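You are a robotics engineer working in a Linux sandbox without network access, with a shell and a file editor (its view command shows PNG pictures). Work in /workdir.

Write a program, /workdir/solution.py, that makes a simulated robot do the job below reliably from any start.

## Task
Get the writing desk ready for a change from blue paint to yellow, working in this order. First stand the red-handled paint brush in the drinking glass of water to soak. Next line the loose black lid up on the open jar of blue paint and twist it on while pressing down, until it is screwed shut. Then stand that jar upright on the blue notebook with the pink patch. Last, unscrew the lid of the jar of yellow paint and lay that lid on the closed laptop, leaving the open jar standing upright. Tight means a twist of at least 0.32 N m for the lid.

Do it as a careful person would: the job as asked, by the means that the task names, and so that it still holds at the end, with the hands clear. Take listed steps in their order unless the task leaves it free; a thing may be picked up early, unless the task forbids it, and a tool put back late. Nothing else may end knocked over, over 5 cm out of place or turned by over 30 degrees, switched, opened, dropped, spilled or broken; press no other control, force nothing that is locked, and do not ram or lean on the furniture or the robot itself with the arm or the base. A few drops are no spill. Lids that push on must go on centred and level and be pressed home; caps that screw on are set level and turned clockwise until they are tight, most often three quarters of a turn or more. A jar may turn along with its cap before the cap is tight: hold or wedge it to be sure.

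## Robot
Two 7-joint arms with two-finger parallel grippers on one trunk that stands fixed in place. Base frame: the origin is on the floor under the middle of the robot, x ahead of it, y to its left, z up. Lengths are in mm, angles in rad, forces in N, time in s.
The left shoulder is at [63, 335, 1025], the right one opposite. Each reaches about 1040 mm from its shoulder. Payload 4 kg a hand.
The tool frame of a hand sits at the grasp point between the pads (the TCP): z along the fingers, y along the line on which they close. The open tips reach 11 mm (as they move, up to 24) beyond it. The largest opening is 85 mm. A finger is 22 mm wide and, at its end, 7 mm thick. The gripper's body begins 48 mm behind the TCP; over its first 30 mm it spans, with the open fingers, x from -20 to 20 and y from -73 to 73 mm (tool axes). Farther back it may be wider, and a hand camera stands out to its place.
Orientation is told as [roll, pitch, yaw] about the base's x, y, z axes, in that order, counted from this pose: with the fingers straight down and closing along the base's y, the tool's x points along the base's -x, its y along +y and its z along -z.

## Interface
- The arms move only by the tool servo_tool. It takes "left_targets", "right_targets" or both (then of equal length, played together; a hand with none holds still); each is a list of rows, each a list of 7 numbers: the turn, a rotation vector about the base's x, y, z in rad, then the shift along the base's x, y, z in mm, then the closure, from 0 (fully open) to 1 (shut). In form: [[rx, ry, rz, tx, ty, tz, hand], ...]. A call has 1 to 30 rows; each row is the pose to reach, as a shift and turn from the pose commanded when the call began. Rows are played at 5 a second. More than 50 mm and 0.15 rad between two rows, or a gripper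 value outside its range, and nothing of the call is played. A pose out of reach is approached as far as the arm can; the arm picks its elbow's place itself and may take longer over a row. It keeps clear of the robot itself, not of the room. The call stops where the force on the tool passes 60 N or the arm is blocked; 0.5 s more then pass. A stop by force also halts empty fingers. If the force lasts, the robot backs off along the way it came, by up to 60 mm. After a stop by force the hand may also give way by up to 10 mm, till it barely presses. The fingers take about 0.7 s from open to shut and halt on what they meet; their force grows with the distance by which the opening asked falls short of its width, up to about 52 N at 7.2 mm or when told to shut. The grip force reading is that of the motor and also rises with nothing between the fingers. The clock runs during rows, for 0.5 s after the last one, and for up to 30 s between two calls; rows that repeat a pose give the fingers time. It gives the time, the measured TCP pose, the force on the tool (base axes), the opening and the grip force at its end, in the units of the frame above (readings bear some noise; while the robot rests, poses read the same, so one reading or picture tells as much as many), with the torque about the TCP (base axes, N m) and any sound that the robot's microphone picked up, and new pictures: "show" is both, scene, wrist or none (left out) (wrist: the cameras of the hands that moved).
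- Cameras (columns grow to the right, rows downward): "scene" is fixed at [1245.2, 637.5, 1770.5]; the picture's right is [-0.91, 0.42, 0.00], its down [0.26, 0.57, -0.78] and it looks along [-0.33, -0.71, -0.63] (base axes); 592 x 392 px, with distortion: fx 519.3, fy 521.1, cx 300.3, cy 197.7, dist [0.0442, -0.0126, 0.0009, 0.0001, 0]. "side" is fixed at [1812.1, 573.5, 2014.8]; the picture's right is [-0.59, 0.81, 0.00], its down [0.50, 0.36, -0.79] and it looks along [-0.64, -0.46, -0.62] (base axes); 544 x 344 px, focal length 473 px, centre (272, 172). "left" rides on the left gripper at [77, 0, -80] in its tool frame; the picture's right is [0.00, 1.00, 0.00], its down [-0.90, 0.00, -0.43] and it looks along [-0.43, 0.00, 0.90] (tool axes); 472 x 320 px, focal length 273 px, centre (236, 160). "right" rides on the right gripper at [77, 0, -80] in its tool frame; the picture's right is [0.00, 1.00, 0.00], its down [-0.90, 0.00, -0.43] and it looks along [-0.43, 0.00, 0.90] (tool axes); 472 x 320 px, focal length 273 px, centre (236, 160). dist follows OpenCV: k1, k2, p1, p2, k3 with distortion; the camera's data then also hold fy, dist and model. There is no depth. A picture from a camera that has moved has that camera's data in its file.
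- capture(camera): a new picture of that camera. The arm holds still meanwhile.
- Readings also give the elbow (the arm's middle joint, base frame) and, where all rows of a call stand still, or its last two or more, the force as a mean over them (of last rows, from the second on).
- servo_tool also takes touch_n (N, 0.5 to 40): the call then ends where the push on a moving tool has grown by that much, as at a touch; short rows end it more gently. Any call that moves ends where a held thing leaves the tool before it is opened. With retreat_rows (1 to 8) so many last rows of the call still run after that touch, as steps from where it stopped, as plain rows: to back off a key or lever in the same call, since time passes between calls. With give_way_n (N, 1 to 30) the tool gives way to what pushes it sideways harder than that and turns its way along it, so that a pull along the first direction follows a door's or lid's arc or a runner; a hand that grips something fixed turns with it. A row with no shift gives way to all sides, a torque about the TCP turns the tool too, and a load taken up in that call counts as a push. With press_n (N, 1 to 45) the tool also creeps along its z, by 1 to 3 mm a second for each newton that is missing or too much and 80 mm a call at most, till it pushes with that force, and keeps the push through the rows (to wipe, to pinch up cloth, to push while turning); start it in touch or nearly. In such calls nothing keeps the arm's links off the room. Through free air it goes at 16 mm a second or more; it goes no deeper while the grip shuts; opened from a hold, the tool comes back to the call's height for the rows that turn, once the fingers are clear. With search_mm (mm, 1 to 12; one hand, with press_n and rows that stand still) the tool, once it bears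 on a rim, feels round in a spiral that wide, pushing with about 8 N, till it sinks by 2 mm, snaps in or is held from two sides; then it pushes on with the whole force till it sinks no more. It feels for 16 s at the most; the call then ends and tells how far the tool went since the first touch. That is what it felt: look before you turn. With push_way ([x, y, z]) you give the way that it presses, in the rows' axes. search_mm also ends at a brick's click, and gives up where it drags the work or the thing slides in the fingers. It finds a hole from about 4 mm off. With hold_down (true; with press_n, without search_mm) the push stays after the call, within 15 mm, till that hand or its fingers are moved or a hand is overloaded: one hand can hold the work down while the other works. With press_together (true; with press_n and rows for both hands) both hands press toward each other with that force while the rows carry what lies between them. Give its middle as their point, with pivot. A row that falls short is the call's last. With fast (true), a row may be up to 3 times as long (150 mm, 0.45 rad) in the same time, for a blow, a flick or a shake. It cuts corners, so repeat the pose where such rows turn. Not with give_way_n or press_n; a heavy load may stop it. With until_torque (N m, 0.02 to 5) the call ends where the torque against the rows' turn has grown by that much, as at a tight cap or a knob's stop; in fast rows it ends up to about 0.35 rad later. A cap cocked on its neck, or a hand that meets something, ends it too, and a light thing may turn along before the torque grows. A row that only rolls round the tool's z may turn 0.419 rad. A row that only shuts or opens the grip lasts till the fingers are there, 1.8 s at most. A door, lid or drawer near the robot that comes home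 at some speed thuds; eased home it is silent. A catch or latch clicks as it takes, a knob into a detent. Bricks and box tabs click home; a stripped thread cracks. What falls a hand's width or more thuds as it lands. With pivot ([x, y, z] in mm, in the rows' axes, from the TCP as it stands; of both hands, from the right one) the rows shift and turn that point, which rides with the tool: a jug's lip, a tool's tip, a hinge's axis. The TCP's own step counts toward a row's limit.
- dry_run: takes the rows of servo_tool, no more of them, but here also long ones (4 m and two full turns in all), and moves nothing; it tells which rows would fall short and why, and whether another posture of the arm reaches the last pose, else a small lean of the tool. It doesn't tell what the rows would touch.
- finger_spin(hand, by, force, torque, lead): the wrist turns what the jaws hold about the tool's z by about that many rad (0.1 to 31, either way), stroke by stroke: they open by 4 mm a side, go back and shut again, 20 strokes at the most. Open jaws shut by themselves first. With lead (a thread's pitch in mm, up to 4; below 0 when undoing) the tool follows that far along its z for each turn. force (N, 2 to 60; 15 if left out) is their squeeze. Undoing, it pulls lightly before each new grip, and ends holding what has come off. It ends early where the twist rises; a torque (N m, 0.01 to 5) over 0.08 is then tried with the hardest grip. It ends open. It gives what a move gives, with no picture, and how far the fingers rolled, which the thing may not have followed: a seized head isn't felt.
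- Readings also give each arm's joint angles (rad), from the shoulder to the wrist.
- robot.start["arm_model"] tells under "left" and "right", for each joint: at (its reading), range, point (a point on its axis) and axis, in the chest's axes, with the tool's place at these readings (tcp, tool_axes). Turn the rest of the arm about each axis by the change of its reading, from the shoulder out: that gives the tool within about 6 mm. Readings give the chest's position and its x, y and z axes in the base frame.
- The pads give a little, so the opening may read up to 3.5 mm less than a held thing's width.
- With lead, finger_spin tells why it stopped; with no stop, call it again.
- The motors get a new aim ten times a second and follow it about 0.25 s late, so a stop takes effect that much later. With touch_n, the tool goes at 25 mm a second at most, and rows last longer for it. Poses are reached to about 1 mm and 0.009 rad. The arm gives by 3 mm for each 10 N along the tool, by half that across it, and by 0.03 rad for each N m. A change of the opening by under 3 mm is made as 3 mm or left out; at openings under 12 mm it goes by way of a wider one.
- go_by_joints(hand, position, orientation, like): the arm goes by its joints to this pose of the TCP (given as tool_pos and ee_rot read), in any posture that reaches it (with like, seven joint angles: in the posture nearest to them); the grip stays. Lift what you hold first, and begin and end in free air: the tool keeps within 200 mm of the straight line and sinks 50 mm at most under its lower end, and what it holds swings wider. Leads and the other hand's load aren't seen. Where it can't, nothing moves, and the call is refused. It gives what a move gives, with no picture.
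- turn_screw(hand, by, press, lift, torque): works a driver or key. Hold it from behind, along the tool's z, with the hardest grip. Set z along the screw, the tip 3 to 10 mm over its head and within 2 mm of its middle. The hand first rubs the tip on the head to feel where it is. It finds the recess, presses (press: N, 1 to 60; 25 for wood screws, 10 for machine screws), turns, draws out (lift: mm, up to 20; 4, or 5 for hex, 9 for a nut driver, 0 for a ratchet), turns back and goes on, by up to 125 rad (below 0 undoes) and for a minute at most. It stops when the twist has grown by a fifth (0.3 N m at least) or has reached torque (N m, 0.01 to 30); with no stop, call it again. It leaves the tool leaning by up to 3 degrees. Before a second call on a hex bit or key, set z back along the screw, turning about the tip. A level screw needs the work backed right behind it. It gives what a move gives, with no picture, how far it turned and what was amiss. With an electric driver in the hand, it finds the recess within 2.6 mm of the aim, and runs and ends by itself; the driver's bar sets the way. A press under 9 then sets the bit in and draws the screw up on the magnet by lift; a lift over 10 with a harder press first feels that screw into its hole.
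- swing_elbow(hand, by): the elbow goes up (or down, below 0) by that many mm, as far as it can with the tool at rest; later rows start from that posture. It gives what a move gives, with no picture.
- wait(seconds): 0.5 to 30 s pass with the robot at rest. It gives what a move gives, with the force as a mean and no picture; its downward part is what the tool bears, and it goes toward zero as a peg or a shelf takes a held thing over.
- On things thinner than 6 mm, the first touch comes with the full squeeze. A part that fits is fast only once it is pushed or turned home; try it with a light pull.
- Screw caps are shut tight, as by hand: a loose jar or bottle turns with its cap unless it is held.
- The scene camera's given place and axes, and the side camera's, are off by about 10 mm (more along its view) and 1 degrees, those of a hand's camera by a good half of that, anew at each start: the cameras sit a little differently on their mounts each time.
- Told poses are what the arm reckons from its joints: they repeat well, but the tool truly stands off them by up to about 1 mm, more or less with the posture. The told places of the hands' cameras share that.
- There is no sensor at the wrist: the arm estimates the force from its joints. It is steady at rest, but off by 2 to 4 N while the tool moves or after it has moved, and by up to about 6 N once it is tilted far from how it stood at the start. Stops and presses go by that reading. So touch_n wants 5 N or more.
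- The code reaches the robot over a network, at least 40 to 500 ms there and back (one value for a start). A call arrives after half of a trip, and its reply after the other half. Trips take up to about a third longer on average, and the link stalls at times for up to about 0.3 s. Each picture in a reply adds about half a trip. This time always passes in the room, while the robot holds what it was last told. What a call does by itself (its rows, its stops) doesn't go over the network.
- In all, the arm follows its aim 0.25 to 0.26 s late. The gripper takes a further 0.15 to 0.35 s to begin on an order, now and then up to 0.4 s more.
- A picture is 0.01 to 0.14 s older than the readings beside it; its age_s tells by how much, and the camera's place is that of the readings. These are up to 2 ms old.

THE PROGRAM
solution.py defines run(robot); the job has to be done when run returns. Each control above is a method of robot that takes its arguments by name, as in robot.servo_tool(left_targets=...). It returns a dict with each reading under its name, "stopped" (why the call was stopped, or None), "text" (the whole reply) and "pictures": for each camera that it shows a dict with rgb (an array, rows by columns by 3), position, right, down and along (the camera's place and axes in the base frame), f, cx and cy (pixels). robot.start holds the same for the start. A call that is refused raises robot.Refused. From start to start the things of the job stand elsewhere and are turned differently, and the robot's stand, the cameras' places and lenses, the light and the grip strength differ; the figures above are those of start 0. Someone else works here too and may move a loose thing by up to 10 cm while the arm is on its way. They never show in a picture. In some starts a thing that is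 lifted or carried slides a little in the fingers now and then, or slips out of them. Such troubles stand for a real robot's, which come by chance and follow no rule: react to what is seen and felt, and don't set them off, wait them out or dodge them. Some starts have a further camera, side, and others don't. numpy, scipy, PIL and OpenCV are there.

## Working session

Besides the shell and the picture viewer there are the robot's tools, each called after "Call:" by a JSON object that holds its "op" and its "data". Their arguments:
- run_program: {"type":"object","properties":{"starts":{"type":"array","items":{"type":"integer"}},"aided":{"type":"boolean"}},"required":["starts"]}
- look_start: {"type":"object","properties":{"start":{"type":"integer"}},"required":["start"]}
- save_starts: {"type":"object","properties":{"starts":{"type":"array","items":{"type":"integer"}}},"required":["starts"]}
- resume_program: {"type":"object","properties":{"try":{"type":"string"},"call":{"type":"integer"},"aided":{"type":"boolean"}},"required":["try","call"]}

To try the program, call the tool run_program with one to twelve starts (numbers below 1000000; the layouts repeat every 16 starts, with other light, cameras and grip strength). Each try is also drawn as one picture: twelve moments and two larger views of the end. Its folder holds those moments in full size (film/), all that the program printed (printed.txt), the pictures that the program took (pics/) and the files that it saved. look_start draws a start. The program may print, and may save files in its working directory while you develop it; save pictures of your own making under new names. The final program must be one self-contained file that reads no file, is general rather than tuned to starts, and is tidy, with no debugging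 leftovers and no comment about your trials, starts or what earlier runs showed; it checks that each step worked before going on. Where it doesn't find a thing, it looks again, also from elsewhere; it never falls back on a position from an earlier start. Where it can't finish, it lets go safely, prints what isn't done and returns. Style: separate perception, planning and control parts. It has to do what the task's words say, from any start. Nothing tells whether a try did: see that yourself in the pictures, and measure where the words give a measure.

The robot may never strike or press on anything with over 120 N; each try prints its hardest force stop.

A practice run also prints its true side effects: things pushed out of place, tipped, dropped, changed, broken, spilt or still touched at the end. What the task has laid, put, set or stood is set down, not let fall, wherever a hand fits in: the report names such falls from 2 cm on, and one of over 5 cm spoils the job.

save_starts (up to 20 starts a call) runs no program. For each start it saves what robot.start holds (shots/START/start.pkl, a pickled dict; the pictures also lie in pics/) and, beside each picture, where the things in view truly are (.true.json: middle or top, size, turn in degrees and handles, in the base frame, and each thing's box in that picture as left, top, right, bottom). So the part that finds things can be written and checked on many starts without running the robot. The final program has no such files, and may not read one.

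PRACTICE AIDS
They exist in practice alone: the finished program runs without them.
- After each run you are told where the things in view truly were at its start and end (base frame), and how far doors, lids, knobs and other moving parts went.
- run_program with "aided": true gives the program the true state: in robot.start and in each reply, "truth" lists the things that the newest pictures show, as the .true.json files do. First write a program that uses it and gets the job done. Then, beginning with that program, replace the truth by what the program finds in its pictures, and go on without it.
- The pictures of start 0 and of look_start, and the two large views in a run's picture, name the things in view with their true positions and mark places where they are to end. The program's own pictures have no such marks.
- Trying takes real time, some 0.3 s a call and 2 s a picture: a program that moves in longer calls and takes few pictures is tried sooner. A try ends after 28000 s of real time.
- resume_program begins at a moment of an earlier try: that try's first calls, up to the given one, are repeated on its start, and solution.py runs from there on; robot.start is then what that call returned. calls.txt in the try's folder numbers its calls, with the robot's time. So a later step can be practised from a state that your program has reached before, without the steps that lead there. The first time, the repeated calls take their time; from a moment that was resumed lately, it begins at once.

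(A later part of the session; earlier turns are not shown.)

```bash
cd /workdir/dev; cat src/p3_planning.py 2>/dev/null || cat src/p3*
```

```text
# ======================================================================================
# Planning: clearance, grips, routes and the place where a jar is worked on
# ======================================================================================

SHOULDERS = {"left": np.array([63.0, 335.0, 1025.0]), "right": np.array([63.0, -335.0, 1025.0])}
UPPER_ARM, FOREARM, WRIST_TO_TOOL = 420.8, 314.4, 309.3
ARM_SPAN = 270.0, 726.0  # from shoulder to wrist
STEEPEST = 73.5 * DEG  # a steeper upper arm would bring the elbow near the plant that hangs over it
HEADINGS = np.arange(-130, 111, 5) * DEG  # those that the right wrist turns to
AMPLE = 20.0  # more clearance than this makes no difference
STANDOFF = 90.0  # a hand takes its last look from so far behind a grip
JAR_OPENING, LID_OPENING, BRUSH_OPENING, REGRIP_OPENING = 78.0, 66.0, 36.0, 61.0
BRUSH_GRIP, BRUSH_LEAN = 55.0, 15 * DEG  # where it is held, from its middle; how it leans into the glass
BRUSH_HOVER = 140.0  # from so high up it is let down into the glass
SAG = 21.0  # a load may slide so far down in the fingers before that is felt
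CRUISING = {MAT_Z: 773.0, NOTEBOOK_Z: 796.0, LAPTOP_Z: 802.0}  # at these heights a load comes onto each top
CELL, HEIGHTS = 14.0, [*CRUISING.values(), 862.0, 918.0]  # the lattice on which things are carried
BRINKS = 34.0, 14.0  # a load passes so near the desk's edge at most; a lid nearer, if there is no other way

BULK = {"lid": (LID_RADIUS, LID_HEIGHT), "glass": (GLASS_RADIUS + 2, GLASS_HEIGHT + 2),  # radius and height
        "blue_jar": (JAR_RADIUS, CAPPED_HEIGHT), "yellow_jar": (JAR_RADIUS, CAPPED_HEIGHT)}

# Low and high corners (along, deep, height) in the desk's frame, with room to spare
DESK_TOP = [(0, 0, 600), (1400, 440, MAT_Z)]
FURNITURE = [[(-5, 235, 700), (255, 440, 810)],  # tray
             [(-10, 260, 700), (120, 440, 1400)],  # lamp's arm
             [(0, 215, 1095), (240, 440, 1400)],  # lamp's head
             [(-400, 412, 700), (1400, 600, 1800)],  # wall, with what hangs on it
             [(-400, 352, 1095), (1400, 600, 1800)],  # shelves
             [(-600, -120, 600), (-120, 600, 1070)],  # window sill and plants
             [(950, 0, 700), (1400, 440, 920)],  # far end of the desk
             [(370, -590, 400), (870, -395, 950)]]  # chair's back


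def reachable(side, poses):
    wrist = poses.backed(WRIST_TO_TOOL).p - SHOULDERS[side]
    span = length(wrist)
    bend = np.arccos(np.clip((UPPER_ARM ** 2 + span ** 2 - FOREARM ** 2) / (2 * UPPER_ARM * span), -1, 1))
    return (span > ARM_SPAN[0]) & (span < ARM_SPAN[1]) & (np.arcsin(wrist[..., 2] / span) + bend < STEEPEST)


def rings(middles, radius):
    return (middles[:, None] + radius * level(np.arange(12) * 30 * DEG)).reshape(-1, 3)


@lru_cache(maxsize=None)
def hand_points(opening):
    """Points on the outside of hand and wrist, in the tool's frame."""
    points = [rings(-np.arange(95, 200, 26)[:, None] * UP, 40), rings(-np.arange(230, 370, 33)[:, None] * UP, 50)]
    for low, high in hand_boxes(opening):
        steps = (np.linspace(a, b, 2 + int((b - a) / 24)) for a, b in zip(low, high))
        points.append(np.stack(np.meshgrid(*steps), -1).reshape(-1, 3))
    return np.concatenate(points)


def outline_of(name, foot):
    """Points on the outside of a round thing."""
    radius, height = BULK[name]
    return rings(foot + np.linspace(0, height, 2 + int(height / 30))[:, None] * UP, radius)


def clouds_in(frame, poses, points):
    """Points that ride with the tool, in a frame's coordinates: by pose, axis and point."""
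    maps = np.concatenate([frame.R.T @ poses.R, frame.to_own(poses.p)[..., None]], -1).reshape(-1, 4)
    return (np.float32(maps) @ np.float32(np.c_[points, np.ones(len(points))]).T).reshape(-1, 3, len(points))


def gaps_from(clouds, boxes, rounded):
    """How near each cloud of points comes to some boxes, or to the upright cylinders that fill them."""
    gaps = np.full(len(clouds), 2 * AMPLE)
    spans = (clouds.min(2), clouds.max(2)), (clouds.min(0).T, clouds.max(0).T)
    for low, high in np.float32(boxes):
        near, which = (np.all((most > low - 2 * AMPLE) & (least < high + 2 * AMPLE), -1) for least, most in spans)
        offsets, half = abs(clouds[near].compress(which, 2) - (low + high)[:, None] / 2), (high - low)[:, None] / 2
        if rounded:
            offsets, half = np.stack([np.sqrt(np.square(offsets[:, :2]).sum(1)), offsets[:, 2]], 1), half[1:]
        beyond = offsets - half
        distances = np.sqrt(np.square(beyond.clip(0)).sum(1)) + np.minimum(beyond.max(1), 0)
        gaps[near] = np.minimum(gaps[near], distances.min(1, initial=np.inf))
    return gaps


class Obstacles:
    """What a hand and its load keep clear of. Tops that things rest on may be come close to."""

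    MARGIN, TOP_MARGIN = 5.0, 1.5

    def __init__(self, world, without=(), hand=None):
        self.desk, self.margin = world.desk, self.MARGIN + world.doubt
        desk = Frame(at_height(world.desk.corner, 0), np.stack([world.desk.along, level(world.desk.inward), UP], -1))
        self.tops, self.blocks, posts = [(desk, [DESK_TOP], False)], [(desk, FURNITURE, False)], []
        for slab in (world.notebook, world.laptop):
            if slab is not None:
                half = np.array(slab.size) / 2 + self.MARGIN
                frame = Frame(slab.top, Rotation.from_rotvec(slab.heading * UP).as_matrix())
                self.tops.append((frame, [[(*-half, -30), (*half, 0)]], False))
        for name, (radius, height) in BULK.items():
            foot = getattr(world, name)
            if name not in without and foot is not None:
                posts.append((foot - (radius, radius, 0), foot + (radius, radius, height)))
        if "brush" not in without and world.brush is not None:
            start, size = (140, 16) if world.brush.standing else (0, 8)
            posts += [(point - size, point + size) for point in world.brush.at(np.arange(start, BRUSH_LENGTH + 1, 20))]
        self.blocks.append((Frame(np.zeros(3), np.eye(3)), posts, True))
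        if hand is not None:
            pose, opening = hand
            self.blocks.append((pose, np.r_[hand_boxes(opening), WRIST_BOXES], False))

    def clearance(self, poses, points):
        """The room left round points of the tool's frame at each pose; below 0 is too near."""
        def gaps(solids):
            return np.min([gaps_from(clouds_in(frame, poses, points), *shapes) for frame, *shapes in solids], 0)

        room, above = gaps(self.blocks) - self.margin, gaps(self.tops) - self.TOP_MARGIN
        return np.where(above < 0, np.minimum(above, room), np.minimum(room, AMPLE)).reshape(poses.heading.shape)

    def room(self, side, poses, points):
        """As clearance, with poses out of the arm's reach counted as blocked."""
        room, within = np.full(poses.heading.shape, -np.inf), reachable(side, poses)
        if within.any():
            room[within] = self.clearance(poses[within], points)
        return room

    def approach_room(self, side, grips, opening, standoff=STANDOFF):
        """The least room of an open hand on its way in to each grip."""
        return np.min([self.room(side, grips.backed(back), hand_points(opening))
                       for back in np.linspace(0, standoff, 4)], 0)


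def jar_grip(foot, heading, tilt):
    return Pose(foot + 37 * UP, heading, tilt)


def pinch(foot, heading, tilt, width, rise):
    """The upright through a point runs between the pads near their lowest edge, which is so much above it."""
    pose, across = Pose(foot, heading, tilt), 11 * np.minimum(1, np.asarray(tilt) / (45 * DEG))[..., None]
    rise = rise + (11 - across) * np.sin(pose.tilt)[..., None]
    return pose.shifted(across * pose.R[..., 0] + rise * UP).backed(tip_reach(width))


def lid_grip(foot, heading, tilt):
    return pinch(foot, heading, tilt, 2 * LID_RADIUS, 2.5)


def brush_grip(foot, heading, place=BRUSH_GRIP, turn=0.0, tilt=0.0):
    """A grip so far from the middle of a lying brush. Unless turned, the camera faces the handle's end."""
    spot = foot + np.asarray(place)[..., None] * level(heading)
    return pinch(spot, wrapped(heading + turn), tilt, 2 * BRUSH_RADIUS, 1.2)


def holding_grip(foot, heading):
    """The left hand lies nearly level round a jar, with its camera hanging beyond the desk's edge."""
    return Pose(foot + 27 * UP - 8 * level(heading), heading + np.pi, -85 * DEG)


def neck_grip(foot, heading, tilt):
    return lid_grip(lid_on(foot), heading, tilt)


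def glass_grip(foot, heading, tilt):
    return Pose(foot + 52 * UP, heading, tilt)


@dataclass(frozen=True)
class Handle:
    """A way for the right hand to take a round thing."""
    grip: callable
    opening: float  # on the way in
    width: float
    tilts: tuple  # the least and the most, in degrees


LID_HANDLE = Handle(lid_grip, LID_OPENING, 50.0, (0, 60))
UPRIGHT_LID_HANDLE = replace(LID_HANDLE, tilts=(0, 0))
JAR_HANDLES = Handle(jar_grip, JAR_OPENING, 58.0, (0, 60)), Handle(neck_grip, LID_OPENING, 47.0, (0, 44))
HANDLES = {"lid": [LID_HANDLE], "blue_jar": JAR_HANDLES, "yellow_jar": JAR_HANDLES,
           "glass": [Handle(glass_grip, FULL_OPENING, 72.0, (72, 80))]}


def lid_on(jar):
    """The foot of a lid that is screwed onto this jar."""
    return jar + (CAPPED_HEIGHT - LID_HEIGHT) * UP


def looking_pose(target, heading, tilt, distance):
    """The pose from which a hand's camera has the target in the middle of its picture."""
    pose = Pose(target, heading, tilt)
    return pose.shifted(-pose.R @ (np.array([77.0, 0, -80]) + distance * np.array([-0.43, 0, 0.903])))


def parking_pose(desk):
    """The left hand waits in front of the desk, and its camera overlooks it."""
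    return Pose(desk.point(590, -170, 1030), desk.inward + 158 * DEG, -55 * DEG)


def travel_stops(start, goal, desk):
    """Knots by way of which a hand may travel: the two ends, places beside them, and a scatter between."""
    shifts = np.array([rise * UP + along * desk.along + deep * level(desk.inward) for rise in (0, 45, 120)
                       for along, deep in ((0, 0), (-70, 0), (70, 0), (0, -70), (0, 35), (0, -160))])
    beside = [end.shifted(shifts[1:]).knot for end in (start, goal)]
    random = np.random.default_rng(0)
    shares = random.uniform(-0.3, 1.3, (150, 3)).clip(0, 1)[:, [0, 0, 0, 1, 2]]
    scatter = start.knot + shares * (goal.knot - start.knot) + random.uniform(-130, 130, (150, 5)) * (1, 1, 1, 0, 0)
    return np.vstack([start.knot, goal.knot, *beside, scatter])


def leg_costs(knots, desk, load):
    """Rates the legs between all knots by their lengths. A load is best kept low and well over the desk."""
    runs = knots[None] - knots[:, None]
    lengths = 30 + length(runs * (1, 1, 1, 150, 150))
    if load is None:
        return lengths
    clouds = pose_at(knots[:, None] + np.array([0.15, 0.5, 0.85])[:, None, None, None] * runs).to_base(load[::6])
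    inside = np.minimum(*desk.coordinates(clouds)).min(-1)
    risks = (clouds[..., 2].mean(-1) - MAT_Z).clip(0) * (0.01 + 0.15 * ramp(inside, 90, -40))
    return lengths * (1 + risks.mean(0))


def cheapest_way(costs, free):
    """The cheapest chain of free legs from node 0 to node 1, or None. Legs are checked only as needed."""
    costs, free = costs.copy(), lru_cache(maxsize=None)(free)
    for _ in range(600):
        previous, way = dijkstra(costs, indices=0, return_predecessors=True)[1], [1]
        while previous[way[0]] >= 0:
            way.insert(0, previous[way[0]])
        blocked = [leg for leg in zip(way, way[1:]) if not free(*sorted(leg))]
        if not blocked:
            return way if way[0] == 0 else None
        for a, b in blocked:
            costs[a, b] = costs[b, a] = 0
    return None


def plan_travel(side, start, goal, obstacles, points, load=None):
    """Waypoints of a short way, roomier away from its ends. Hand and load are points in the tool's frame."""
    def room_at(poses):
        parts = [(poses, points)] if load is None else [(poses, np.r_[points, load]), (poses.shifted(-SAG * UP), load)]
        return np.stack([obstacles.clearance(*part) for part in parts], -1)

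    def fit(poses):
        needed = np.min([np.minimum(room + growth * length(poses.p - end)[:, None], most) for end, room in ends], 0)
        within = reachable(side, poses) | (length(poses.p - start.p) < 25)
        return within & np.all(room_at(poses) >= needed - 0.5, -1)

    ends, stops = [(end.p, room_at(end)) for end in (start, goal)], travel_stops(start, goal, obstacles.desk)
    for growth, most in ((0.1, AMPLE), (0.05, 8.0), (0.0, 0.0))[load is not None:]:
        knots = np.r_[stops[:2], stops[2:][fit(pose_at(stops[2:]))][:80]]
        way = cheapest_way(leg_costs(knots, obstacles.desk, load),
                           lambda a, b: fit(sampled(pose_at(knots[[a, b]]), 12, 0.08)).all())
        if way:
            return pose_at(knots[way[1:]])
    raise Trouble(f"there is no free way for the {side} hand")


def free_grips(handle, foot, obstacles):
    """A few free grips, from upright to slanting, that are roomy and easy on the wrist."""
    grips = []
    for least in range(handle.tilts[0], handle.tilts[1] + 1, 12):
        tilts = np.arange(least, min(least + 8, handle.tilts[1]) + 1, 4) * DEG
        poses = handle.grip(foot, *np.meshgrid(HEADINGS, tilts))
        room = obstacles.approach_room("right", poses, handle.opening)
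        merit = np.where(room >= 0, room - 0.04 * abs(poses.heading / DEG + 10) - 0.1 * poses.tilt / DEG, -np.inf)
        if room.max() >= 0:
            grips.append(poses[peak(merit)])
    return grips


@dataclass
class Carry:
    """How a round thing is taken, and the waypoints of the hand."""
    name: str
    handle: Handle
    grip: Pose
    route: list = None


def plan_carry(world, name, cost_of, obstacles, grip=None):
    """A low way for a round thing to a good place, so that it would not fall far if it slipped.

    cost_of(feet) rates the places, inf where one will not do. The grip is chosen unless the thing
    is held already. Gives a Carry, or None.
    """
    foot = getattr(world, name)
    along, deep = world.desk.coordinates(foot)
    choices = [Carry(name, handle, pose) for handle in HANDLES[name]
               for pose in ([grip] if grip else free_grips(handle, foot, obstacles))]
    for brink in BRINKS if name == "lid" else BRINKS[:1]:
        cells = steps_through(along, 35, 900, CELL), steps_through(deep, brink, 400, CELL)
        feet = world.desk.point(*np.meshgrid(*cells, indexing="ij"))
        feet[..., 2] = world.surface(feet)
        costs = cost_of(feet)
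        for height, choice in itertools.product(np.unique(np.maximum(HEIGHTS, foot[2] + 8)), choices):
            carry = np.isfinite(costs).any() and search_lattice(choice, foot, obstacles, feet, costs, height)
            if carry:
                return carry
    return None


def steps_through(here, low, high, step):
    """Evenly spaced values from about low to about high, one of which is the given one."""
    return here + step * np.arange(min(0, int((low - here) / step)), max(0, int((high - here) / step)) + 1)


def search_lattice(carry, foot, obstacles, feet, costs, height):
    """The cheapest way at this height over a lattice of headings and places, or None."""
    grip, handle = carry.grip, carry.handle

    def points(height):
        sagged = foot - np.clip(height - MAT_Z - 3, 0, SAG) * UP
        load = np.r_[outline_of(carry.name, foot), outline_of(carry.name, sagged)[:12]]
        return np.r_[hand_points(handle.width), grip.to_own(load)]

    turns = steps_through(0.0, *(HEADINGS[[0, -1]] - grip.heading) * (carry.name != "glass"), 15 * DEG)
    landed = grip.turned(turns[:, None, None], foot).shifted(feet - foot)
    goals = np.broadcast_to(np.isfinite(costs), landed.heading.shape).copy()
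    goals[goals] = obstacles.room("right", landed[goals].shifted(3 * UP), points(MAT_Z)) >= 0
    goals[goals] = obstacles.approach_room("right", landed[goals], handle.opening) >= 1
    if not goals.any():
        return None
    poses = landed.shifted((height - feet[..., 2:]) * UP)
    room = np.array([obstacles.room("right", poses[turn], points(height)) for turn in range(len(turns))])
    origin = (np.argmin(abs(turns)), *peak(-apart(feet, foot)))
    room[origin] = max(room[origin], 0)
    distances, previous = shortest_ways(room, origin, (2 * CELL, CELL, CELL))
    totals = np.where(goals, distances + costs, np.inf)
    if not np.isfinite(totals.min()):
        return None
    nodes = [np.argmin(totals)]
    while previous[nodes[0]] >= 0:
        nodes.insert(0, previous[nodes[0]])
    route, low = poses[np.unravel_index(nodes, room.shape)], min(height, CRUISING[feet[peak(-totals)[1:]][2]])
    lowered = route.shifted((low - height) * UP)
    descent = max(np.flatnonzero(obstacles.room("right", lowered[:-1], points(low)) < 4), default=-1) + 1
    return replace(carry, route=[*route[:descent + 1], *lowered[descent:]])


def shortest_ways(room, origin, spacing):
    """Distances from the origin through the free nodes of a lattice; narrow places count more."""
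    index, toll = np.arange(room.size).reshape(room.shape), 1 + 4 * ramp(room.ravel(), AMPLE, 0)
    starts, ends, weights = [], [], []
    for move in ((1, 0, 0), (0, 1, 0), (0, 0, 1), (0, 1, 1), (0, 1, -1)):
        a, b = (index[tuple(slice(max(0, -d), size - max(0, d)) for d, size in zip(way, room.shape))].ravel()
                for way in (move, np.negative(move)))
        free = (room.flat[a] >= 0) & (room.flat[b] >= 0)
        starts.append(a[free])
        ends.append(b[free])
        weights.append(length(np.multiply(move, spacing)) * (toll[a] + toll[b])[free] / 2)
    links = np.concatenate(starts), np.concatenate(ends)
    graph = sparse.csr_matrix((np.concatenate(weights), links), (room.size, room.size))
    distances, previous = dijkstra(graph, False, index[tuple(origin)], return_predecessors=True)
    return distances.reshape(room.shape), previous


def slab_costs(slab, feet):
    """Rates places on a slab: well inside its outline, and the nearer to its middle the better."""
    return np.where(slab.inset(feet) >= 42, 12 * np.maximum(0, 80 - slab.inset(feet)), np.inf)


def parking_costs(world, feet):
    """Rates places on the notebook for a lid that is in the way; the hand needs room at the brush."""
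    clear = apart(feet[..., None, :], brush_points(world.brush)).min(-1) > 75
    return np.where(clear & (world.notebook.inset(feet) > 32), -2 * world.notebook.inset(feet), np.inf)


@dataclass
class Station:
    """How a jar is worked on where it stands: the left hand's grip, the right hand's tilt and sweep."""
    hold: Pose
    tilt: float
    sweep: tuple  # the lowest and the highest heading

    @property
    def span(self):
        return self.sweep[1] - self.sweep[0]


def plan_station(world, name, tilts):
    """The station with the first of the tilts that leaves a useful sweep; None if there is none."""
    jar = getattr(world, name)
    holds = holding_grip(jar, world.desk.inward + np.array([0, -12, 12, -24, 24]) * DEG)
    room = Obstacles(world, [name]).approach_room("left", holds, JAR_OPENING)
    if room.max() < 0:
        return None
    hold = holds[np.argmax(np.minimum(room, 6))]
    holder = hold, 2 * JAR_RADIUS
    if name not in world.capped and not free_grips(UPRIGHT_LID_HANDLE, world.lid, Obstacles(world, ["lid"], holder)):
        return None
    obstacles = Obstacles(world, [name], holder)
    for tilt in tilts:
        runs, count = ndimage.label(obstacles.approach_room("right", neck_grip(jar, HEADINGS, tilt), LID_OPENING) >= 1)
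        if count:
            run = HEADINGS[runs == 1 + np.argmax(np.bincount(runs)[1:])]
            run = np.sort(run[np.argsort(abs(run + 10 * DEG))[:25]])
            if run[-1] - run[0] > 38 * DEG:
                return Station(hold, tilt, (run[0], run[-1]))
    return None


def station_costs(world, name, tilts, feet):
    """Rates places near the front edge by the sweep that the right hand would have there."""
    along, deep = world.desk.coordinates(feet)
    costs = np.full(along.shape, np.inf)
    for cell in zip(*np.nonzero((deep > 58) & (deep < 88) & (along > 250) & (along < 650))):
        foreseen = replace(world, **{name: feet[cell]})
        if plan_station(foreseen, name, tilts):
            sure = plan_station(replace(foreseen, doubt=3.0), name, tilts)
            costs[cell] = 2 * (120 - sure.span / DEG) if sure else 400
    return costs


def glass_costs(world, name, feet):
    """Rates places close to the glass's own by the room that they leave for the hand at a jar."""
    jar = getattr(world, name)
    hand = jar + 50 * unit(at_height(SHOULDERS["right"] - jar, 0))
    return np.where((apart(feet, world.glass) < 43) & (feet[..., 2] == MAT_Z), -20 * apart(feet, hand), np.inf)


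def tilt_for_laptop(world):
    """The least tilt of a grip on the lid with which the right hand reaches onto the laptop."""
    feet = world.desk.grid((300, 900), (34, 400), 8, LAPTOP_Z)
    feet = feet[world.laptop.inset(feet) > 52]
    headings = heading_of(feet - SHOULDERS["right"])
    tilts = np.arange(0, 61, 6) * DEG
    return min((tilt for tilt in tilts if reachable("right", lid_grip(feet, headings, tilt)).any()), default=tilts[-1])


def regrip_costs(world, feet):
    """Rates places on the mat where the lid can be taken anew, with a grip that reaches the laptop."""
    grips = lid_grip(feet, heading_of(feet - SHOULDERS["right"]), tilt_for_laptop(world))
    room = Obstacles(world, ["lid"]).approach_room("right", grips, LID_OPENING)
    along, deep = world.desk.coordinates(feet)
    free = (room >= 8) & (along > 270) & (deep > 70) & (world.laptop.inset(feet) < -55)
    return np.where(free, -0.5 * world.laptop.inset(feet), np.inf)


def brush_points(brush):
    return brush.at(np.linspace(0, BRUSH_LENGTH, 25))


def brush_room(obstacles, grips):
    """The room of the open hand on its way in to each grip; none where the wrist does not turn so far."""
    turnable = (grips.heading >= HEADINGS[0]) & (grips.heading <= HEADINGS[-1])
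    return np.where(turnable, obstacles.approach_room("right", grips, BRUSH_OPENING), -np.inf)


def gripped_brush(brush, place, turn):
    """A lying brush once the closing fingers have swung it into line."""
    heading = brush.heading + wrapped(2 * turn) / 2
    return brush_at(brush.foot + place * (level(brush.heading) - level(heading)), heading)


def plan_brush_fetch(world, obstacles):
    """For a brush that lies awkwardly: a grip (place, turn, tilt), and the pose that lays it on the notebook."""
    brush, notebook = world.brush, world.notebook
    places, turns, tilts = np.meshgrid(np.arange(-60, 61, 20), np.add.outer([0, 180], np.arange(-45, 46, 15)) * DEG,
                                       np.arange(0, 56, 5) * DEG)
    room = brush_room(obstacles, brush_grip(brush.foot, brush.heading, places, turns, tilts))
    merit = np.where(room >= 0, room - 0.1 * abs(places) - 0.2 * (abs(wrapped(2 * turns)) + tilts) / DEG, -np.inf)
    feet = notebook.top + square_grid(60, 20).reshape(-1, 1, 3)
    feet, headings = feet[notebook.inset(feet[:, 0]) > 40], HEADINGS[3:-3:2]
    handy = brush_room(obstacles, brush_grip(feet, headings)) - 5
    for choice in np.argsort(-merit, None)[:min(np.sum(room >= 0), 60)]:
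        place, turn, tilt = places.flat[choice], turns.flat[choice], tilts.flat[choice]
        grip = brush_grip(brush.foot, brush.heading, place, turn, tilt)
        points = grip.to_own(brush_points(gripped_brush(brush, place, turn)))
        landings = brush_grip(feet, headings, place, turn - wrapped(2 * turn) / 2, tilt)
        free = np.min([handy, brush_room(obstacles, landings), obstacles.clearance(landings, points)], 0)
        if free.max() >= 0 and obstacles.clearance(grip.shifted(15 * UP), points) >= 0:
            ease = np.minimum(free, 12) + 0.05 * notebook.inset(feet) - 0.04 * abs(landings.heading / DEG + 20)
            return (place, turn, tilt), landings[peak(np.where(free >= 0, ease, -np.inf))]
    raise Trouble("the brush lies out of reach")


def soaking_pose(glass, heading, held):
    """The hand's pose with the tip of the brush (given in the tool's frame) just over the glass's floor."""
    tip = glass + (GLASS_FLOOR + 3) * UP - 5 * level(heading)
    pose = Pose(tip, heading, np.pi / 2 - BRUSH_LEAN - np.arctan2(-held.axis[2], held.axis[0]))
    return pose.shifted(-pose.R @ held.tip)


def plan_lean(world, held, obstacles):
    """The heading toward which the brush is to lean in the glass: away from the work to come."""
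    headings = np.arange(-70, 61, 5) * DEG
    poses = soaking_pose(world.glass, headings, held)
    points = np.r_[hand_points(BRUSH_OPENING), brush_points(held)]
    room = np.min([obstacles.room("right", poses.shifted(share * BRUSH_HOVER * UP), points) for share in (0, 0.5, 1)]
                  + [obstacles.approach_room("right", poses, BRUSH_OPENING)], 0)
    ends = world.glass + 90 * level(headings)
    away = sum(np.minimum(apart(ends, jar), 200) for jar in (world.blue_jar, world.yellow_jar))
    merit = np.where(room >= 0, 5 * room + away + 0.5 * np.minimum(world.desk.coordinates(ends)[1], 280), -np.inf)
    if not np.isfinite(merit.max()):
        raise Trouble("there is no room for the hand at the glass")
    return headings[np.argmax(merit - 0.2 * abs(headings / DEG + 10))]
```

```bash
cd /workdir/dev; cat src/p4_control.py src/p5_skills.py
```

```text
# ======================================================================================
# Control: moving, gripping, feeling and looking
# ======================================================================================

FINGERS_DOWN = np.diag([-1.0, 1.0, -1.0])  # the tool's axes at zero roll, pitch and yaw
MOST_ROWS = 30
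FAST, SLOW, CREEP = 35.0, 12.0, 1.5  # mm a row


class Rig:
    """The robot with its two arms and its latest readings."""

    def __init__(self, robot):
        self.robot, self.readings = robot, dict(robot.start)
        self.left, self.right = Arm(self, "left", 135 * DEG), Arm(self, "right", -30 * DEG)

    def call(self, control, **arguments):
        try:
            reply = getattr(self.robot, control)(**arguments)
        except self.robot.Refused as refusal:
            raise Trouble(f"{control} was refused: {refusal}") from refusal
        self.readings.update(reply)
        return reply

    def other(self, arm):
        return self.right if arm is self.left else self.left

    def view(self, arm, picture):
        """A picture of this arm's camera, without what the hands hide."""
        other = self.other(arm)
        boxes = corners_of(hand_boxes(arm.opening)[:FINGER_BOXES])
        others = corners_of(np.r_[hand_boxes(other.opening), WRIST_BOXES])
        return View(picture, [*arm.pose.to_base(boxes), *other.pose.to_base(others)], arm.calibration)


class Arm:
    def __init__(self, rig, side, middle_heading):
        self.rig, self.side, self.middle_heading = rig, side, middle_heading
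        self.closure, self.calibration = 0.0, None

    def read(self, name):
        return np.array(self.rig.readings[f"{self.side}_{name}"], float)

    @property
    def opening(self):
        return float(self.read("grip_width"))

    @property
    def frame(self):
        return Frame(self.read("tool_pos"), Rotation.from_euler("xyz", self.read("ee_rot")).as_matrix() @ FINGERS_DOWN)

    @property
    def pose(self):
        frame = self.frame
        heading = self.middle_heading + wrapped(heading_of(frame.R[:, 1]) + np.pi / 2 - self.middle_heading)
        return Pose(frame.p, heading, np.arctan2(frame.R[2, 0], -frame.R[2, 2]))

    @property
    def wound(self):
        """Whether shoulder or wrist has gone over into its mirrored posture, with little travel left."""
        joints = self.read("joint angles")
        return joints[[1, 5]].min() < 0 or abs(joints[[0, 4]]).max() > 1.5

    def look(self):
        return self.rig.view(self, self.rig.call("capture", camera=self.side)["pictures"][self.side])

    def rows(self, poses):
        here = self.frame
        turns = Rotation.from_matrix(poses.R @ here.R.T).as_rotvec()
        return np.c_[turns, poses.p - here.p, np.full(len(turns), self.closure)].tolist()

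    def play(self, rows, **options):
        """Gives the reason for which the rows were stopped, or None."""
        return self.rig.call("servo_tool", **{f"{self.side}_targets": rows}, **options)["stopped"]

    def follow(self, route, step, turn=0.12, **options):
        """Go along the waypoints. Gives the reason of a stop, or None."""
        poses = sampled([self.pose, *route], step, turn)
        for first in range(0, len(poses.p), MOST_ROWS):
            stop = self.play(self.rows(poses[first:first + MOST_ROWS]), **options)
            if stop:
                return stop
        return None

    def move(self, *route, step=SLOW, within=4.0, **options):
        """Go along the waypoints and end within so many mm of the last one."""
        goal = route[-1]
        for waypoints in (route, [goal], [goal]):
            stop = self.follow(waypoints, step, **options)
            if stop:
                raise Trouble(f"the {self.side} hand was {stop}")
            miss = max(length(self.frame.p - goal.p), 60 * length(self.frame.R - goal.R).max())
            if miss < within:
                return
            if length(self.read("ft_force")) > 15:
                break
        if miss > 4.0:
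            raise Trouble(f"the {self.side} hand fell {miss:.0f} mm short")

    def bring(self, *route):
        """Take a load along the waypoints, a short way at a time. Tells whether it stayed put in the fingers."""
        width, poses = self.opening, sampled([self.pose, *route], SLOW, 0.1)
        for first in range(0, len(poses.p), 4):
            part = poses[first:first + 4]
            if self.play(self.rows(part)) or abs(self.opening - width) > 2 or length(self.frame.p - part.p[-1]) > 6:
                return False
        return True

    def approach(self, grip):
        """Go in to a grip along the fingers, so slowly that they would not strike anything hard."""
        self.move(grip.backed(STANDOFF - 15), grip, step=5.0, within=1.5, touch_n=12)

    def jump(self, pose, like):
        """Go by joints, into the posture nearest to the given angles."""
        angles = Rotation.from_matrix(pose.R @ FINGERS_DOWN).as_euler("xyz").tolist()
        stop = self.rig.call("go_by_joints", hand=self.side, position=pose.p.tolist(), orientation=angles,
                             like=like)["stopped"]
        if stop:
            raise Trouble(f"the {self.side} hand was {stop}")
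        self.move(pose)

    def open_to(self, opening):
        self.closure = 1 - opening / FULL_OPENING
        self.play([[0.0] * 6 + [self.closure]] * 2)

    def grasp(self, width, tolerance=3.5):
        """Shut the fingers on something of this width."""
        self.open_to(0.0)
        if abs(self.opening - width) > tolerance:
            raise Trouble(f"the {self.side} hand grips {self.opening:.0f} mm instead of {width:.0f}")

    @property
    def holding(self):
        return self.closure == 1 and self.opening > 2.5

    def creep(self, rise, **options):
        """Go slowly up or down. Tells whether something stopped the hand on the way."""
        held, count = self.holding, min(MOST_ROWS, 1 + int(abs(rise) / CREEP))
        rows = [[0.0] * 5 + [z, self.closure] for z in np.linspace(0, rise, count + 1)[1:].tolist()]
        stop = self.play(rows, **options)
        if held and not self.holding:
            raise Trouble(f"the {self.side} hand lost what it held")
        return stop is not None

    def touch_down(self, height):
        """Go down until the hand bears on something. Gives how far over the expected height that is.

        A stretched arm feels little of a force, so the last steps go by whether the hand still follows.
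        """
        self.creep(height + 3 - self.pose.p[2], touch_n=6)
        aim = self.pose.p[2]
        while self.pose.p[2] - aim < 1.3:
            if aim < height - 22:
                raise Trouble(f"the {self.side} hand felt nothing where it expected to")
            aim = min(aim, self.pose.p[2]) - 1
            self.creep(-1.0)
        self.creep(1.5)
        return self.pose.p[2] - height

    def twist(self, axis, angle, **options):
        """Turn about the vertical through a point, following a thread. Tells whether it was stopped."""
        turns = np.linspace(0, angle, 1 + min(MOST_ROWS, int(np.ceil(abs(angle) / 0.08))))[1:]
        poses = self.pose.turned(turns, axis).shifted(THREAD_PITCH * turns[:, None] / (2 * np.pi) * UP)
        return self.play(self.rows(poses), **options) is not None


HUB = Pose([520.0, -355.0, 1030.0], -30 * DEG)  # where the right hand is free to turn
STRAIGHT_WRIST = Pose([749.0, -225.0, 1102.0], 9 * DEG, 51 * DEG)  # where its wrist flips over in little room
RIGHT_POSTURE = [0.15, 0.4, 0.0, 1.55, 0.0, 0.3, 0.0]  # at that place, with shoulder and wrist unwound
LEFT_POSTURE = [0.8, 1.0, 0.3, 1.8, 0.0, -1.0, 2.5]  # with the elbow inward, high over the chair
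VANTAGES = (  # the place looked at (along, deep), the hand's heading and tilt, the camera's distance
    [(110, 80, 30, 0, 400), (200, 50, -75, 45, 400), (350, 170, -45, 45, 420), (390, 180, 25, 22, 400),
     (520, 170, 10, 35, 410), (720, 220, 15, 52, 480)],
    [(660, 110, 45, 42, 440), (560, 260, -15, 55, 500), (430, 80, -30, 25, 410), (380, 240, -30, 30, 380),
     (140, 80, -90, 35, 380), (110, 140, 60, 0, 400)])
SEATING_OFFSETS = np.array([(0, 0), (2.5, 0), (-2.5, 0), (0, 2), (0, -2), (6, 0), (-6, 0)])  # along the tool's x and y
SNUG, TIGHT = 0.45, 0.85  # N m as read; the reading is coarse, so the aim lies well over the 0.32 asked
GRAZE = 1.4  # the closing tips go so much lower, to graze the top, or they might ride over the thin brush
NUDGE = 0.02  # the lid is tightened by so much at a time
PULL = 24.0  # a lid that rises so far under a light pull is not on its thread


@dataclass
class Load:
    """What the right hand carries: its name, and its foot and outline in the tool's frame."""
    name: str
    foot: np.ndarray
    points: np.ndarray
    origin: Pose  # the grip with which it was taken
    off_jar: bool = False


class Hands:
    """What the two hands can do together, and what they know of the desk."""

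    def __init__(self, robot):
        self.rig = Rig(robot)
        self.left, self.right = self.rig.left, self.rig.right
        self.world, self.load = World(), None
        self.overview = None  # what the parked left hand saw as the last survey began
        self.hold = None  # the left hand's pose at the jar that it steadies

    def obstacles(self, arm, *without):
        other = self.rig.other(arm)
        return Obstacles(self.world, without, (other.pose, other.opening))

    def travel(self, arm, goal, within=4.0):
        points = hand_points(round(arm.opening))
        if arm is self.right and self.load:
            obstacles = self.obstacles(arm, self.load.name)
            arm.move(*plan_travel(arm.side, arm.pose, goal, obstacles, points, self.load.points), step=SLOW, turn=0.07)
        else:
            arm.move(*plan_travel(arm.side, arm.pose, goal, self.obstacles(arm), points), step=FAST, within=within)

    def get_ready(self):
        """Find the desk, bring both arms into their postures and calibrate the left camera."""
        views = [self.rig.view(arm, self.rig.robot.start["pictures"][arm.side]) for arm in (self.left, self.right)]
        for heading in (-180, -105, -30):
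            self.right.move(Pose(HUB.p, heading * DEG), step=FAST)
            if self.world.desk is None:
                views.append(self.right.look())
                self.world.desk = find_desk(views)
        if self.world.desk is None:
            raise Trouble("the desk is not to be seen")
        park, views = parking_pose(self.world.desk), []
        self.left.jump(park, LEFT_POSTURE)
        for along, rise, turn, tilt in ((-90, 30, 25, 10), (0, 70, 5, 20), (70, 20, -10, 5), (0, 0, 0, 0)):
            self.left.move(Pose(park.p + along * self.world.desk.along + rise * UP, park.heading + turn * DEG,
                                park.tilt + tilt * DEG), step=FAST)
            views.append(self.left.look())
        self.left.calibration = calibrate(views, self.left.frame)

    def stand_back(self):
        """Bring both hands away from the desk, and their arms into their usual postures."""
        self.travel(self.right, HUB)
        park = parking_pose(self.world.desk)
        if length(self.left.pose.p - park.p) > 30:
            self.travel(self.left, park)
            self.left.jump(park, LEFT_POSTURE)
        if self.right.wound:
            self.travel(self.right, STRAIGHT_WRIST, within=40.0)
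            if self.right.wound:
                self.right.jump(STRAIGHT_WRIST, RIGHT_POSTURE)
            self.travel(self.right, HUB)

    def survey(self, wanted):
        """Look the desk over, from further places if one of the wanted things does not show."""
        self.right.open_to(FULL_OPENING)
        self.stand_back()
        self.overview, views = self.left.look(), []
        for vantages in VANTAGES:
            for along, deep, heading, tilt, distance in vantages:
                vantage = looking_pose(self.world.desk.point(along, deep), heading * DEG, tilt * DEG, distance)
                self.travel(self.right, vantage)
                views.append(self.right.look())
            if self.right.calibration is None:
                self.right.calibration = calibrate(views, self.right.frame)
                views = [View(view.picture, view.blockers, self.right.calibration) for view in views]
                self.world.desk = find_desk(views) or self.world.desk
            world = find_things(views, self.world)
            missing = [name for name in wanted(world) if getattr(world, name) is None]
            if not missing:
                self.world = world
                return
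        raise Trouble("there is no sign of the " + " and the ".join(missing).replace("_", " "))

    def look_again(self, name):
        """Make sure that a round thing is still in its place, and measure that from nearby."""
        foot = find_again([self.right.look()], self.world, name)
        if foot is None:
            raise Trouble(f"the {name.replace('_', ' ')} is no longer where it was")
        shift = foot - getattr(self.world, name)
        setattr(self.world, name, foot)
        return shift

    def take(self, name, handle, grip):
        """Take hold of a round thing with the right hand."""
        self.right.open_to(handle.opening)
        self.travel(self.right, grip.backed(STANDOFF))
        grip = grip.shifted(self.look_again(name))
        self.right.approach(grip)
        self.right.grasp(handle.width)
        self.take_up(name, getattr(self.world, name), grip)
        self.right.move(grip.shifted((CRUISING[MAT_Z] - MAT_Z) * UP))

    def take_up(self, name, foot, origin, off_jar=False):
        """Note that the right hand now holds a round thing."""
        hand = self.right.frame
        self.load = Load(name, hand.to_own(foot), hand.to_own(outline_of(name, foot)), origin, off_jar)

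    def release(self, opening):
        """Open the right hand and draw it back."""
        self.right.open_to(opening)
        self.load = None
        self.right.move(self.right.pose.backed(STANDOFF))

    def carry(self, name, cost_of):
        """Set a round thing down at a place that cost_of rates well. Tells whether there was one."""
        if self.load:
            setattr(self.world, name, self.right.frame.to_base(self.load.foot))
        carry = plan_carry(self.world, name, cost_of, self.obstacles(self.right, name), self.load and self.right.pose)
        if carry is None:
            return False
        if not self.load:
            self.take(name, carry.handle, carry.grip)
        lifted = self.right.pose.shifted((carry.route[0].p[2] - self.right.pose.p[2]) * UP)
        arrived = self.right.bring(lifted, *carry.route[1:])
        foot = self.right.frame.to_base(self.load.foot)
        setattr(self.world, name, at_height(foot, self.world.surface(foot)))
        if self.right.holding:
            self.right.touch_down(self.right.pose.p[2] - foot[2] + self.world.surface(foot))
        self.release(carry.handle.opening)
        if not arrived:
            raise Trouble(f"the {name.replace('_', ' ')} has slipped")
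        return True

    def hold_jar(self, name, station):
        """Steady a jar with the left hand, under the eye of the right one, and measure where it then is."""
        self.left.open_to(JAR_OPENING)
        self.travel(self.left, station.hold.backed(STANDOFF))
        self.right.open_to(LID_OPENING)
        grip = neck_grip(getattr(self.world, name), np.mean(station.sweep), station.tilt)
        self.travel(self.right, grip.backed(STANDOFF))
        self.hold = station.hold.shifted(self.look_again(name))
        self.left.move(self.hold.backed(STANDOFF - 15), self.hold, within=2.0)
        self.left.grasp(JAR_HANDLES[0].width)
        self.look_again(name)

    def free_jar(self):
        """Open the left hand and draw it back, if it is at a jar."""
        if self.left.closure == 1:
            self.left.open_to(JAR_OPENING)
        if self.left.pose.p[2] < MAT_Z + 60 and self.world.desk.coordinates(self.left.pose.p)[1] > 10:
            self.left.move(self.left.pose.backed(STANDOFF))

    def screw_stroke(self, jar, angle, **options):
        """Turn the lid clockwise while pressing it down. Gives the angle turned, and whether it was stopped."""
        start = self.right.pose.heading
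        stopped = self.right.twist(jar, -angle, press_n=10, push_way=(-UP).tolist(), **options)
        if not self.right.holding:
            raise Trouble("the lid has left the fingers")
        return start - self.right.pose.heading, stopped

    def tighten(self, jar, most):
        """Nudge the lid on, and read its twist at rest. Gives the angle turned, and whether it is tight."""
        turned = 0.0
        for _ in range(int(most / NUDGE)):
            turned += self.screw_stroke(jar, NUDGE)[0]
            if self.right.read("ft_torque")[2] > TIGHT:
                return turned, True
        return turned, False

    def lid_holds(self):
        """Pull lightly at the lid. If it holds, let go of it and stand the jar, which has risen with it, back down."""
        holds = self.right.creep(PULL, touch_n=8)
        if holds:
            self.right.open_to(REGRIP_OPENING)
            self.left.move(self.hold, within=1.5)
        return holds

    def seat_lid(self, jar, station):
        """Set the held lid on a jar and turn it until a pull shows its thread to have caught. Gives the angle turned.

        Its height alone does not tell, since it may have slid in the fingers.
        """
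        seated = neck_grip(jar, station.sweep[1], station.tilt).shifted(3 * UP)
        self.travel(self.right, seated.shifted(27 * UP))
        for aside in SEATING_OFFSETS:
            self.right.move(seated.shifted(seated.R[:, :2] @ aside + 18 * UP), within=1.5)
            if self.right.touch_down(seated.p[2]) > 3 or aside.any():
                self.right.play([[0.0] * 6 + [1.0]] * 2, press_n=10, search_mm=6)
            sunk = seated.p[2] - self.right.pose.p[2]
            turned, _ = self.screw_stroke(jar, station.span, until_torque=SNUG)
            self.right.creep(9)
            if self.lid_holds():
                return turned
            if sunk > 4:
                raise Trouble("the lid has slid up in the fingers")
        raise Trouble("the lid does not catch on the jar's thread")

    def regrip_lid(self, jar, heading, tilt, rise):
        """Take the lid on a jar anew, at another heading."""
        self.right.open_to(REGRIP_OPENING)
        self.right.follow([self.right.pose.shifted(5 * UP)], SLOW)
        self.right.move(*neck_grip(jar, np.linspace(self.right.pose.heading, heading, 7)[1:], tilt).shifted(rise * UP),
                        within=2.0)
        self.right.grasp(LID_HANDLE.width)

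    def screw_on(self, jar, station, turned):
        """Go on turning the lid clockwise until it is tight."""
        snug = False
        while turned < 3 * np.pi:
            self.regrip_lid(jar, station.sweep[1], station.tilt, 1.0)
            if snug:
                angle, stopped = self.tighten(jar, min(station.span, 0.6))
            else:
                angle, stopped = self.screw_stroke(jar, station.span, until_torque=SNUG)
            turned += angle
            if stopped and snug and turned < 0.5 * np.pi:
                raise Trouble("the lid is stuck askew on the jar")
            if stopped and snug:
                return
            snug = stopped
        raise Trouble("the lid turns without getting tight")

    def unscrew(self, jar, station):
        """Turn the lid counterclockwise until a light pull lifts it off."""
        grip, turned = neck_grip(jar, station.sweep[0], station.tilt), 0.0
        self.travel(self.right, grip.backed(STANDOFF))
        self.right.approach(grip)
        self.right.grasp(LID_HANDLE.width)
        while 0 < turned < 1.4 * np.pi or self.lid_holds():
            if turned > 5 * np.pi:
                raise Trouble("the lid does not come off")
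            self.regrip_lid(jar, station.sweep[0], station.tilt, min(3.0, THREAD_PITCH * turned / (2 * np.pi)))
            self.right.twist(jar, station.span, until_torque=2.0)
            turned += max(self.right.pose.heading - station.sweep[0], 0.2)
            grip = self.right.pose
        self.take_up("lid", lid_on(jar) + (self.right.pose.p[2] - grip.p[2] + 3) * UP, grip, off_jar=True)

    def take_brush(self, place=BRUSH_GRIP, turn=0.0, tilt=0.0):
        """Pick the lying brush up. Gives it in the tool's frame."""
        brush = self.world.brush
        self.right.open_to(BRUSH_OPENING)
        self.travel(self.right, brush_grip(brush.foot, brush.heading, place, turn, tilt).backed(STANDOFF))
        brush = find_brush_again([self.right.look()], brush)
        if brush is None:
            raise Trouble("the brush is no longer where it was")
        grip = brush_grip(brush.foot, brush.heading, place, turn, tilt).shifted(-GRAZE * UP)
        self.right.approach(grip)
        self.right.grasp(7.0, 4.5)
        self.world.brush = gripped_brush(brush, place, turn)
        held = self.world.brush.mapped(grip.to_own)
        self.load = Load("brush", held.tip, brush_points(held), grip)
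        self.right.move(grip.shifted(25 * UP))
        return held

    def fetch_brush(self):
        """Lay a brush that has come to lie awkwardly back on the notebook."""
        how, landing = plan_brush_fetch(self.world, self.obstacles(self.right, "brush"))
        self.take_brush(*how)
        self.travel(self.right, landing.shifted(25 * UP))
        self.right.touch_down(landing.p[2])
        self.release(BRUSH_OPENING)

    def watch_glass(self):
        """Make sure with the left camera that the glass has stayed in place since the survey."""
        view = self.left.look()
        if glass_change(self.overview, view, self.world.glass) > 0.12:
            raise Trouble("the glass is no longer where it was")
        return view

    def stand_brush(self, lean, held):
        """Let the held brush down into the glass, and let go of it there."""
        glass = self.world.glass
        self.travel(self.right, soaking_pose(glass, max(lean, -15 * DEG), held).shifted(BRUSH_HOVER * UP))
        held = find_held_brush(self.overview, self.watch_glass(), self.right.frame, held)
        if held is None:
            raise Trouble("the brush is not to be seen in the hand")
        goal = soaking_pose(glass, lean, held)
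        self.right.move(goal.shifted(BRUSH_HOVER * UP))
        try:
            if self.right.follow([goal], 5.0, touch_n=7) and self.right.pose.p[2] > goal.p[2] + 30:
                raise Trouble("the brush does not go into the glass")
            self.watch_glass()
        except Trouble:
            self.right.move(goal.shifted(BRUSH_HOVER * UP))
            raise
        self.world.brush = held.mapped(self.right.frame.to_base)
        self.release(BRUSH_OPENING)

    def let_go(self):
        """Set down what the right hand carries and draw both hands clear."""
        if self.load and self.right.holding and self.load.off_jar:
            self.free_jar()
            self.carry("lid", lambda feet: regrip_costs(self.world, feet))
        if self.load and self.right.holding:
            origin = self.load.origin
            if apart(self.right.pose.p, origin.p) > 8:
                self.travel(self.right, origin.shifted(30 * UP))
            self.right.touch_down(origin.p[2])
        if self.right.pose.p[2] < MAT_Z + 200:
            opening = self.right.opening
            self.release(min(FULL_OPENING, opening + 16) if self.right.holding else max(opening, 20))
        self.load = None
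        self.free_jar()
```

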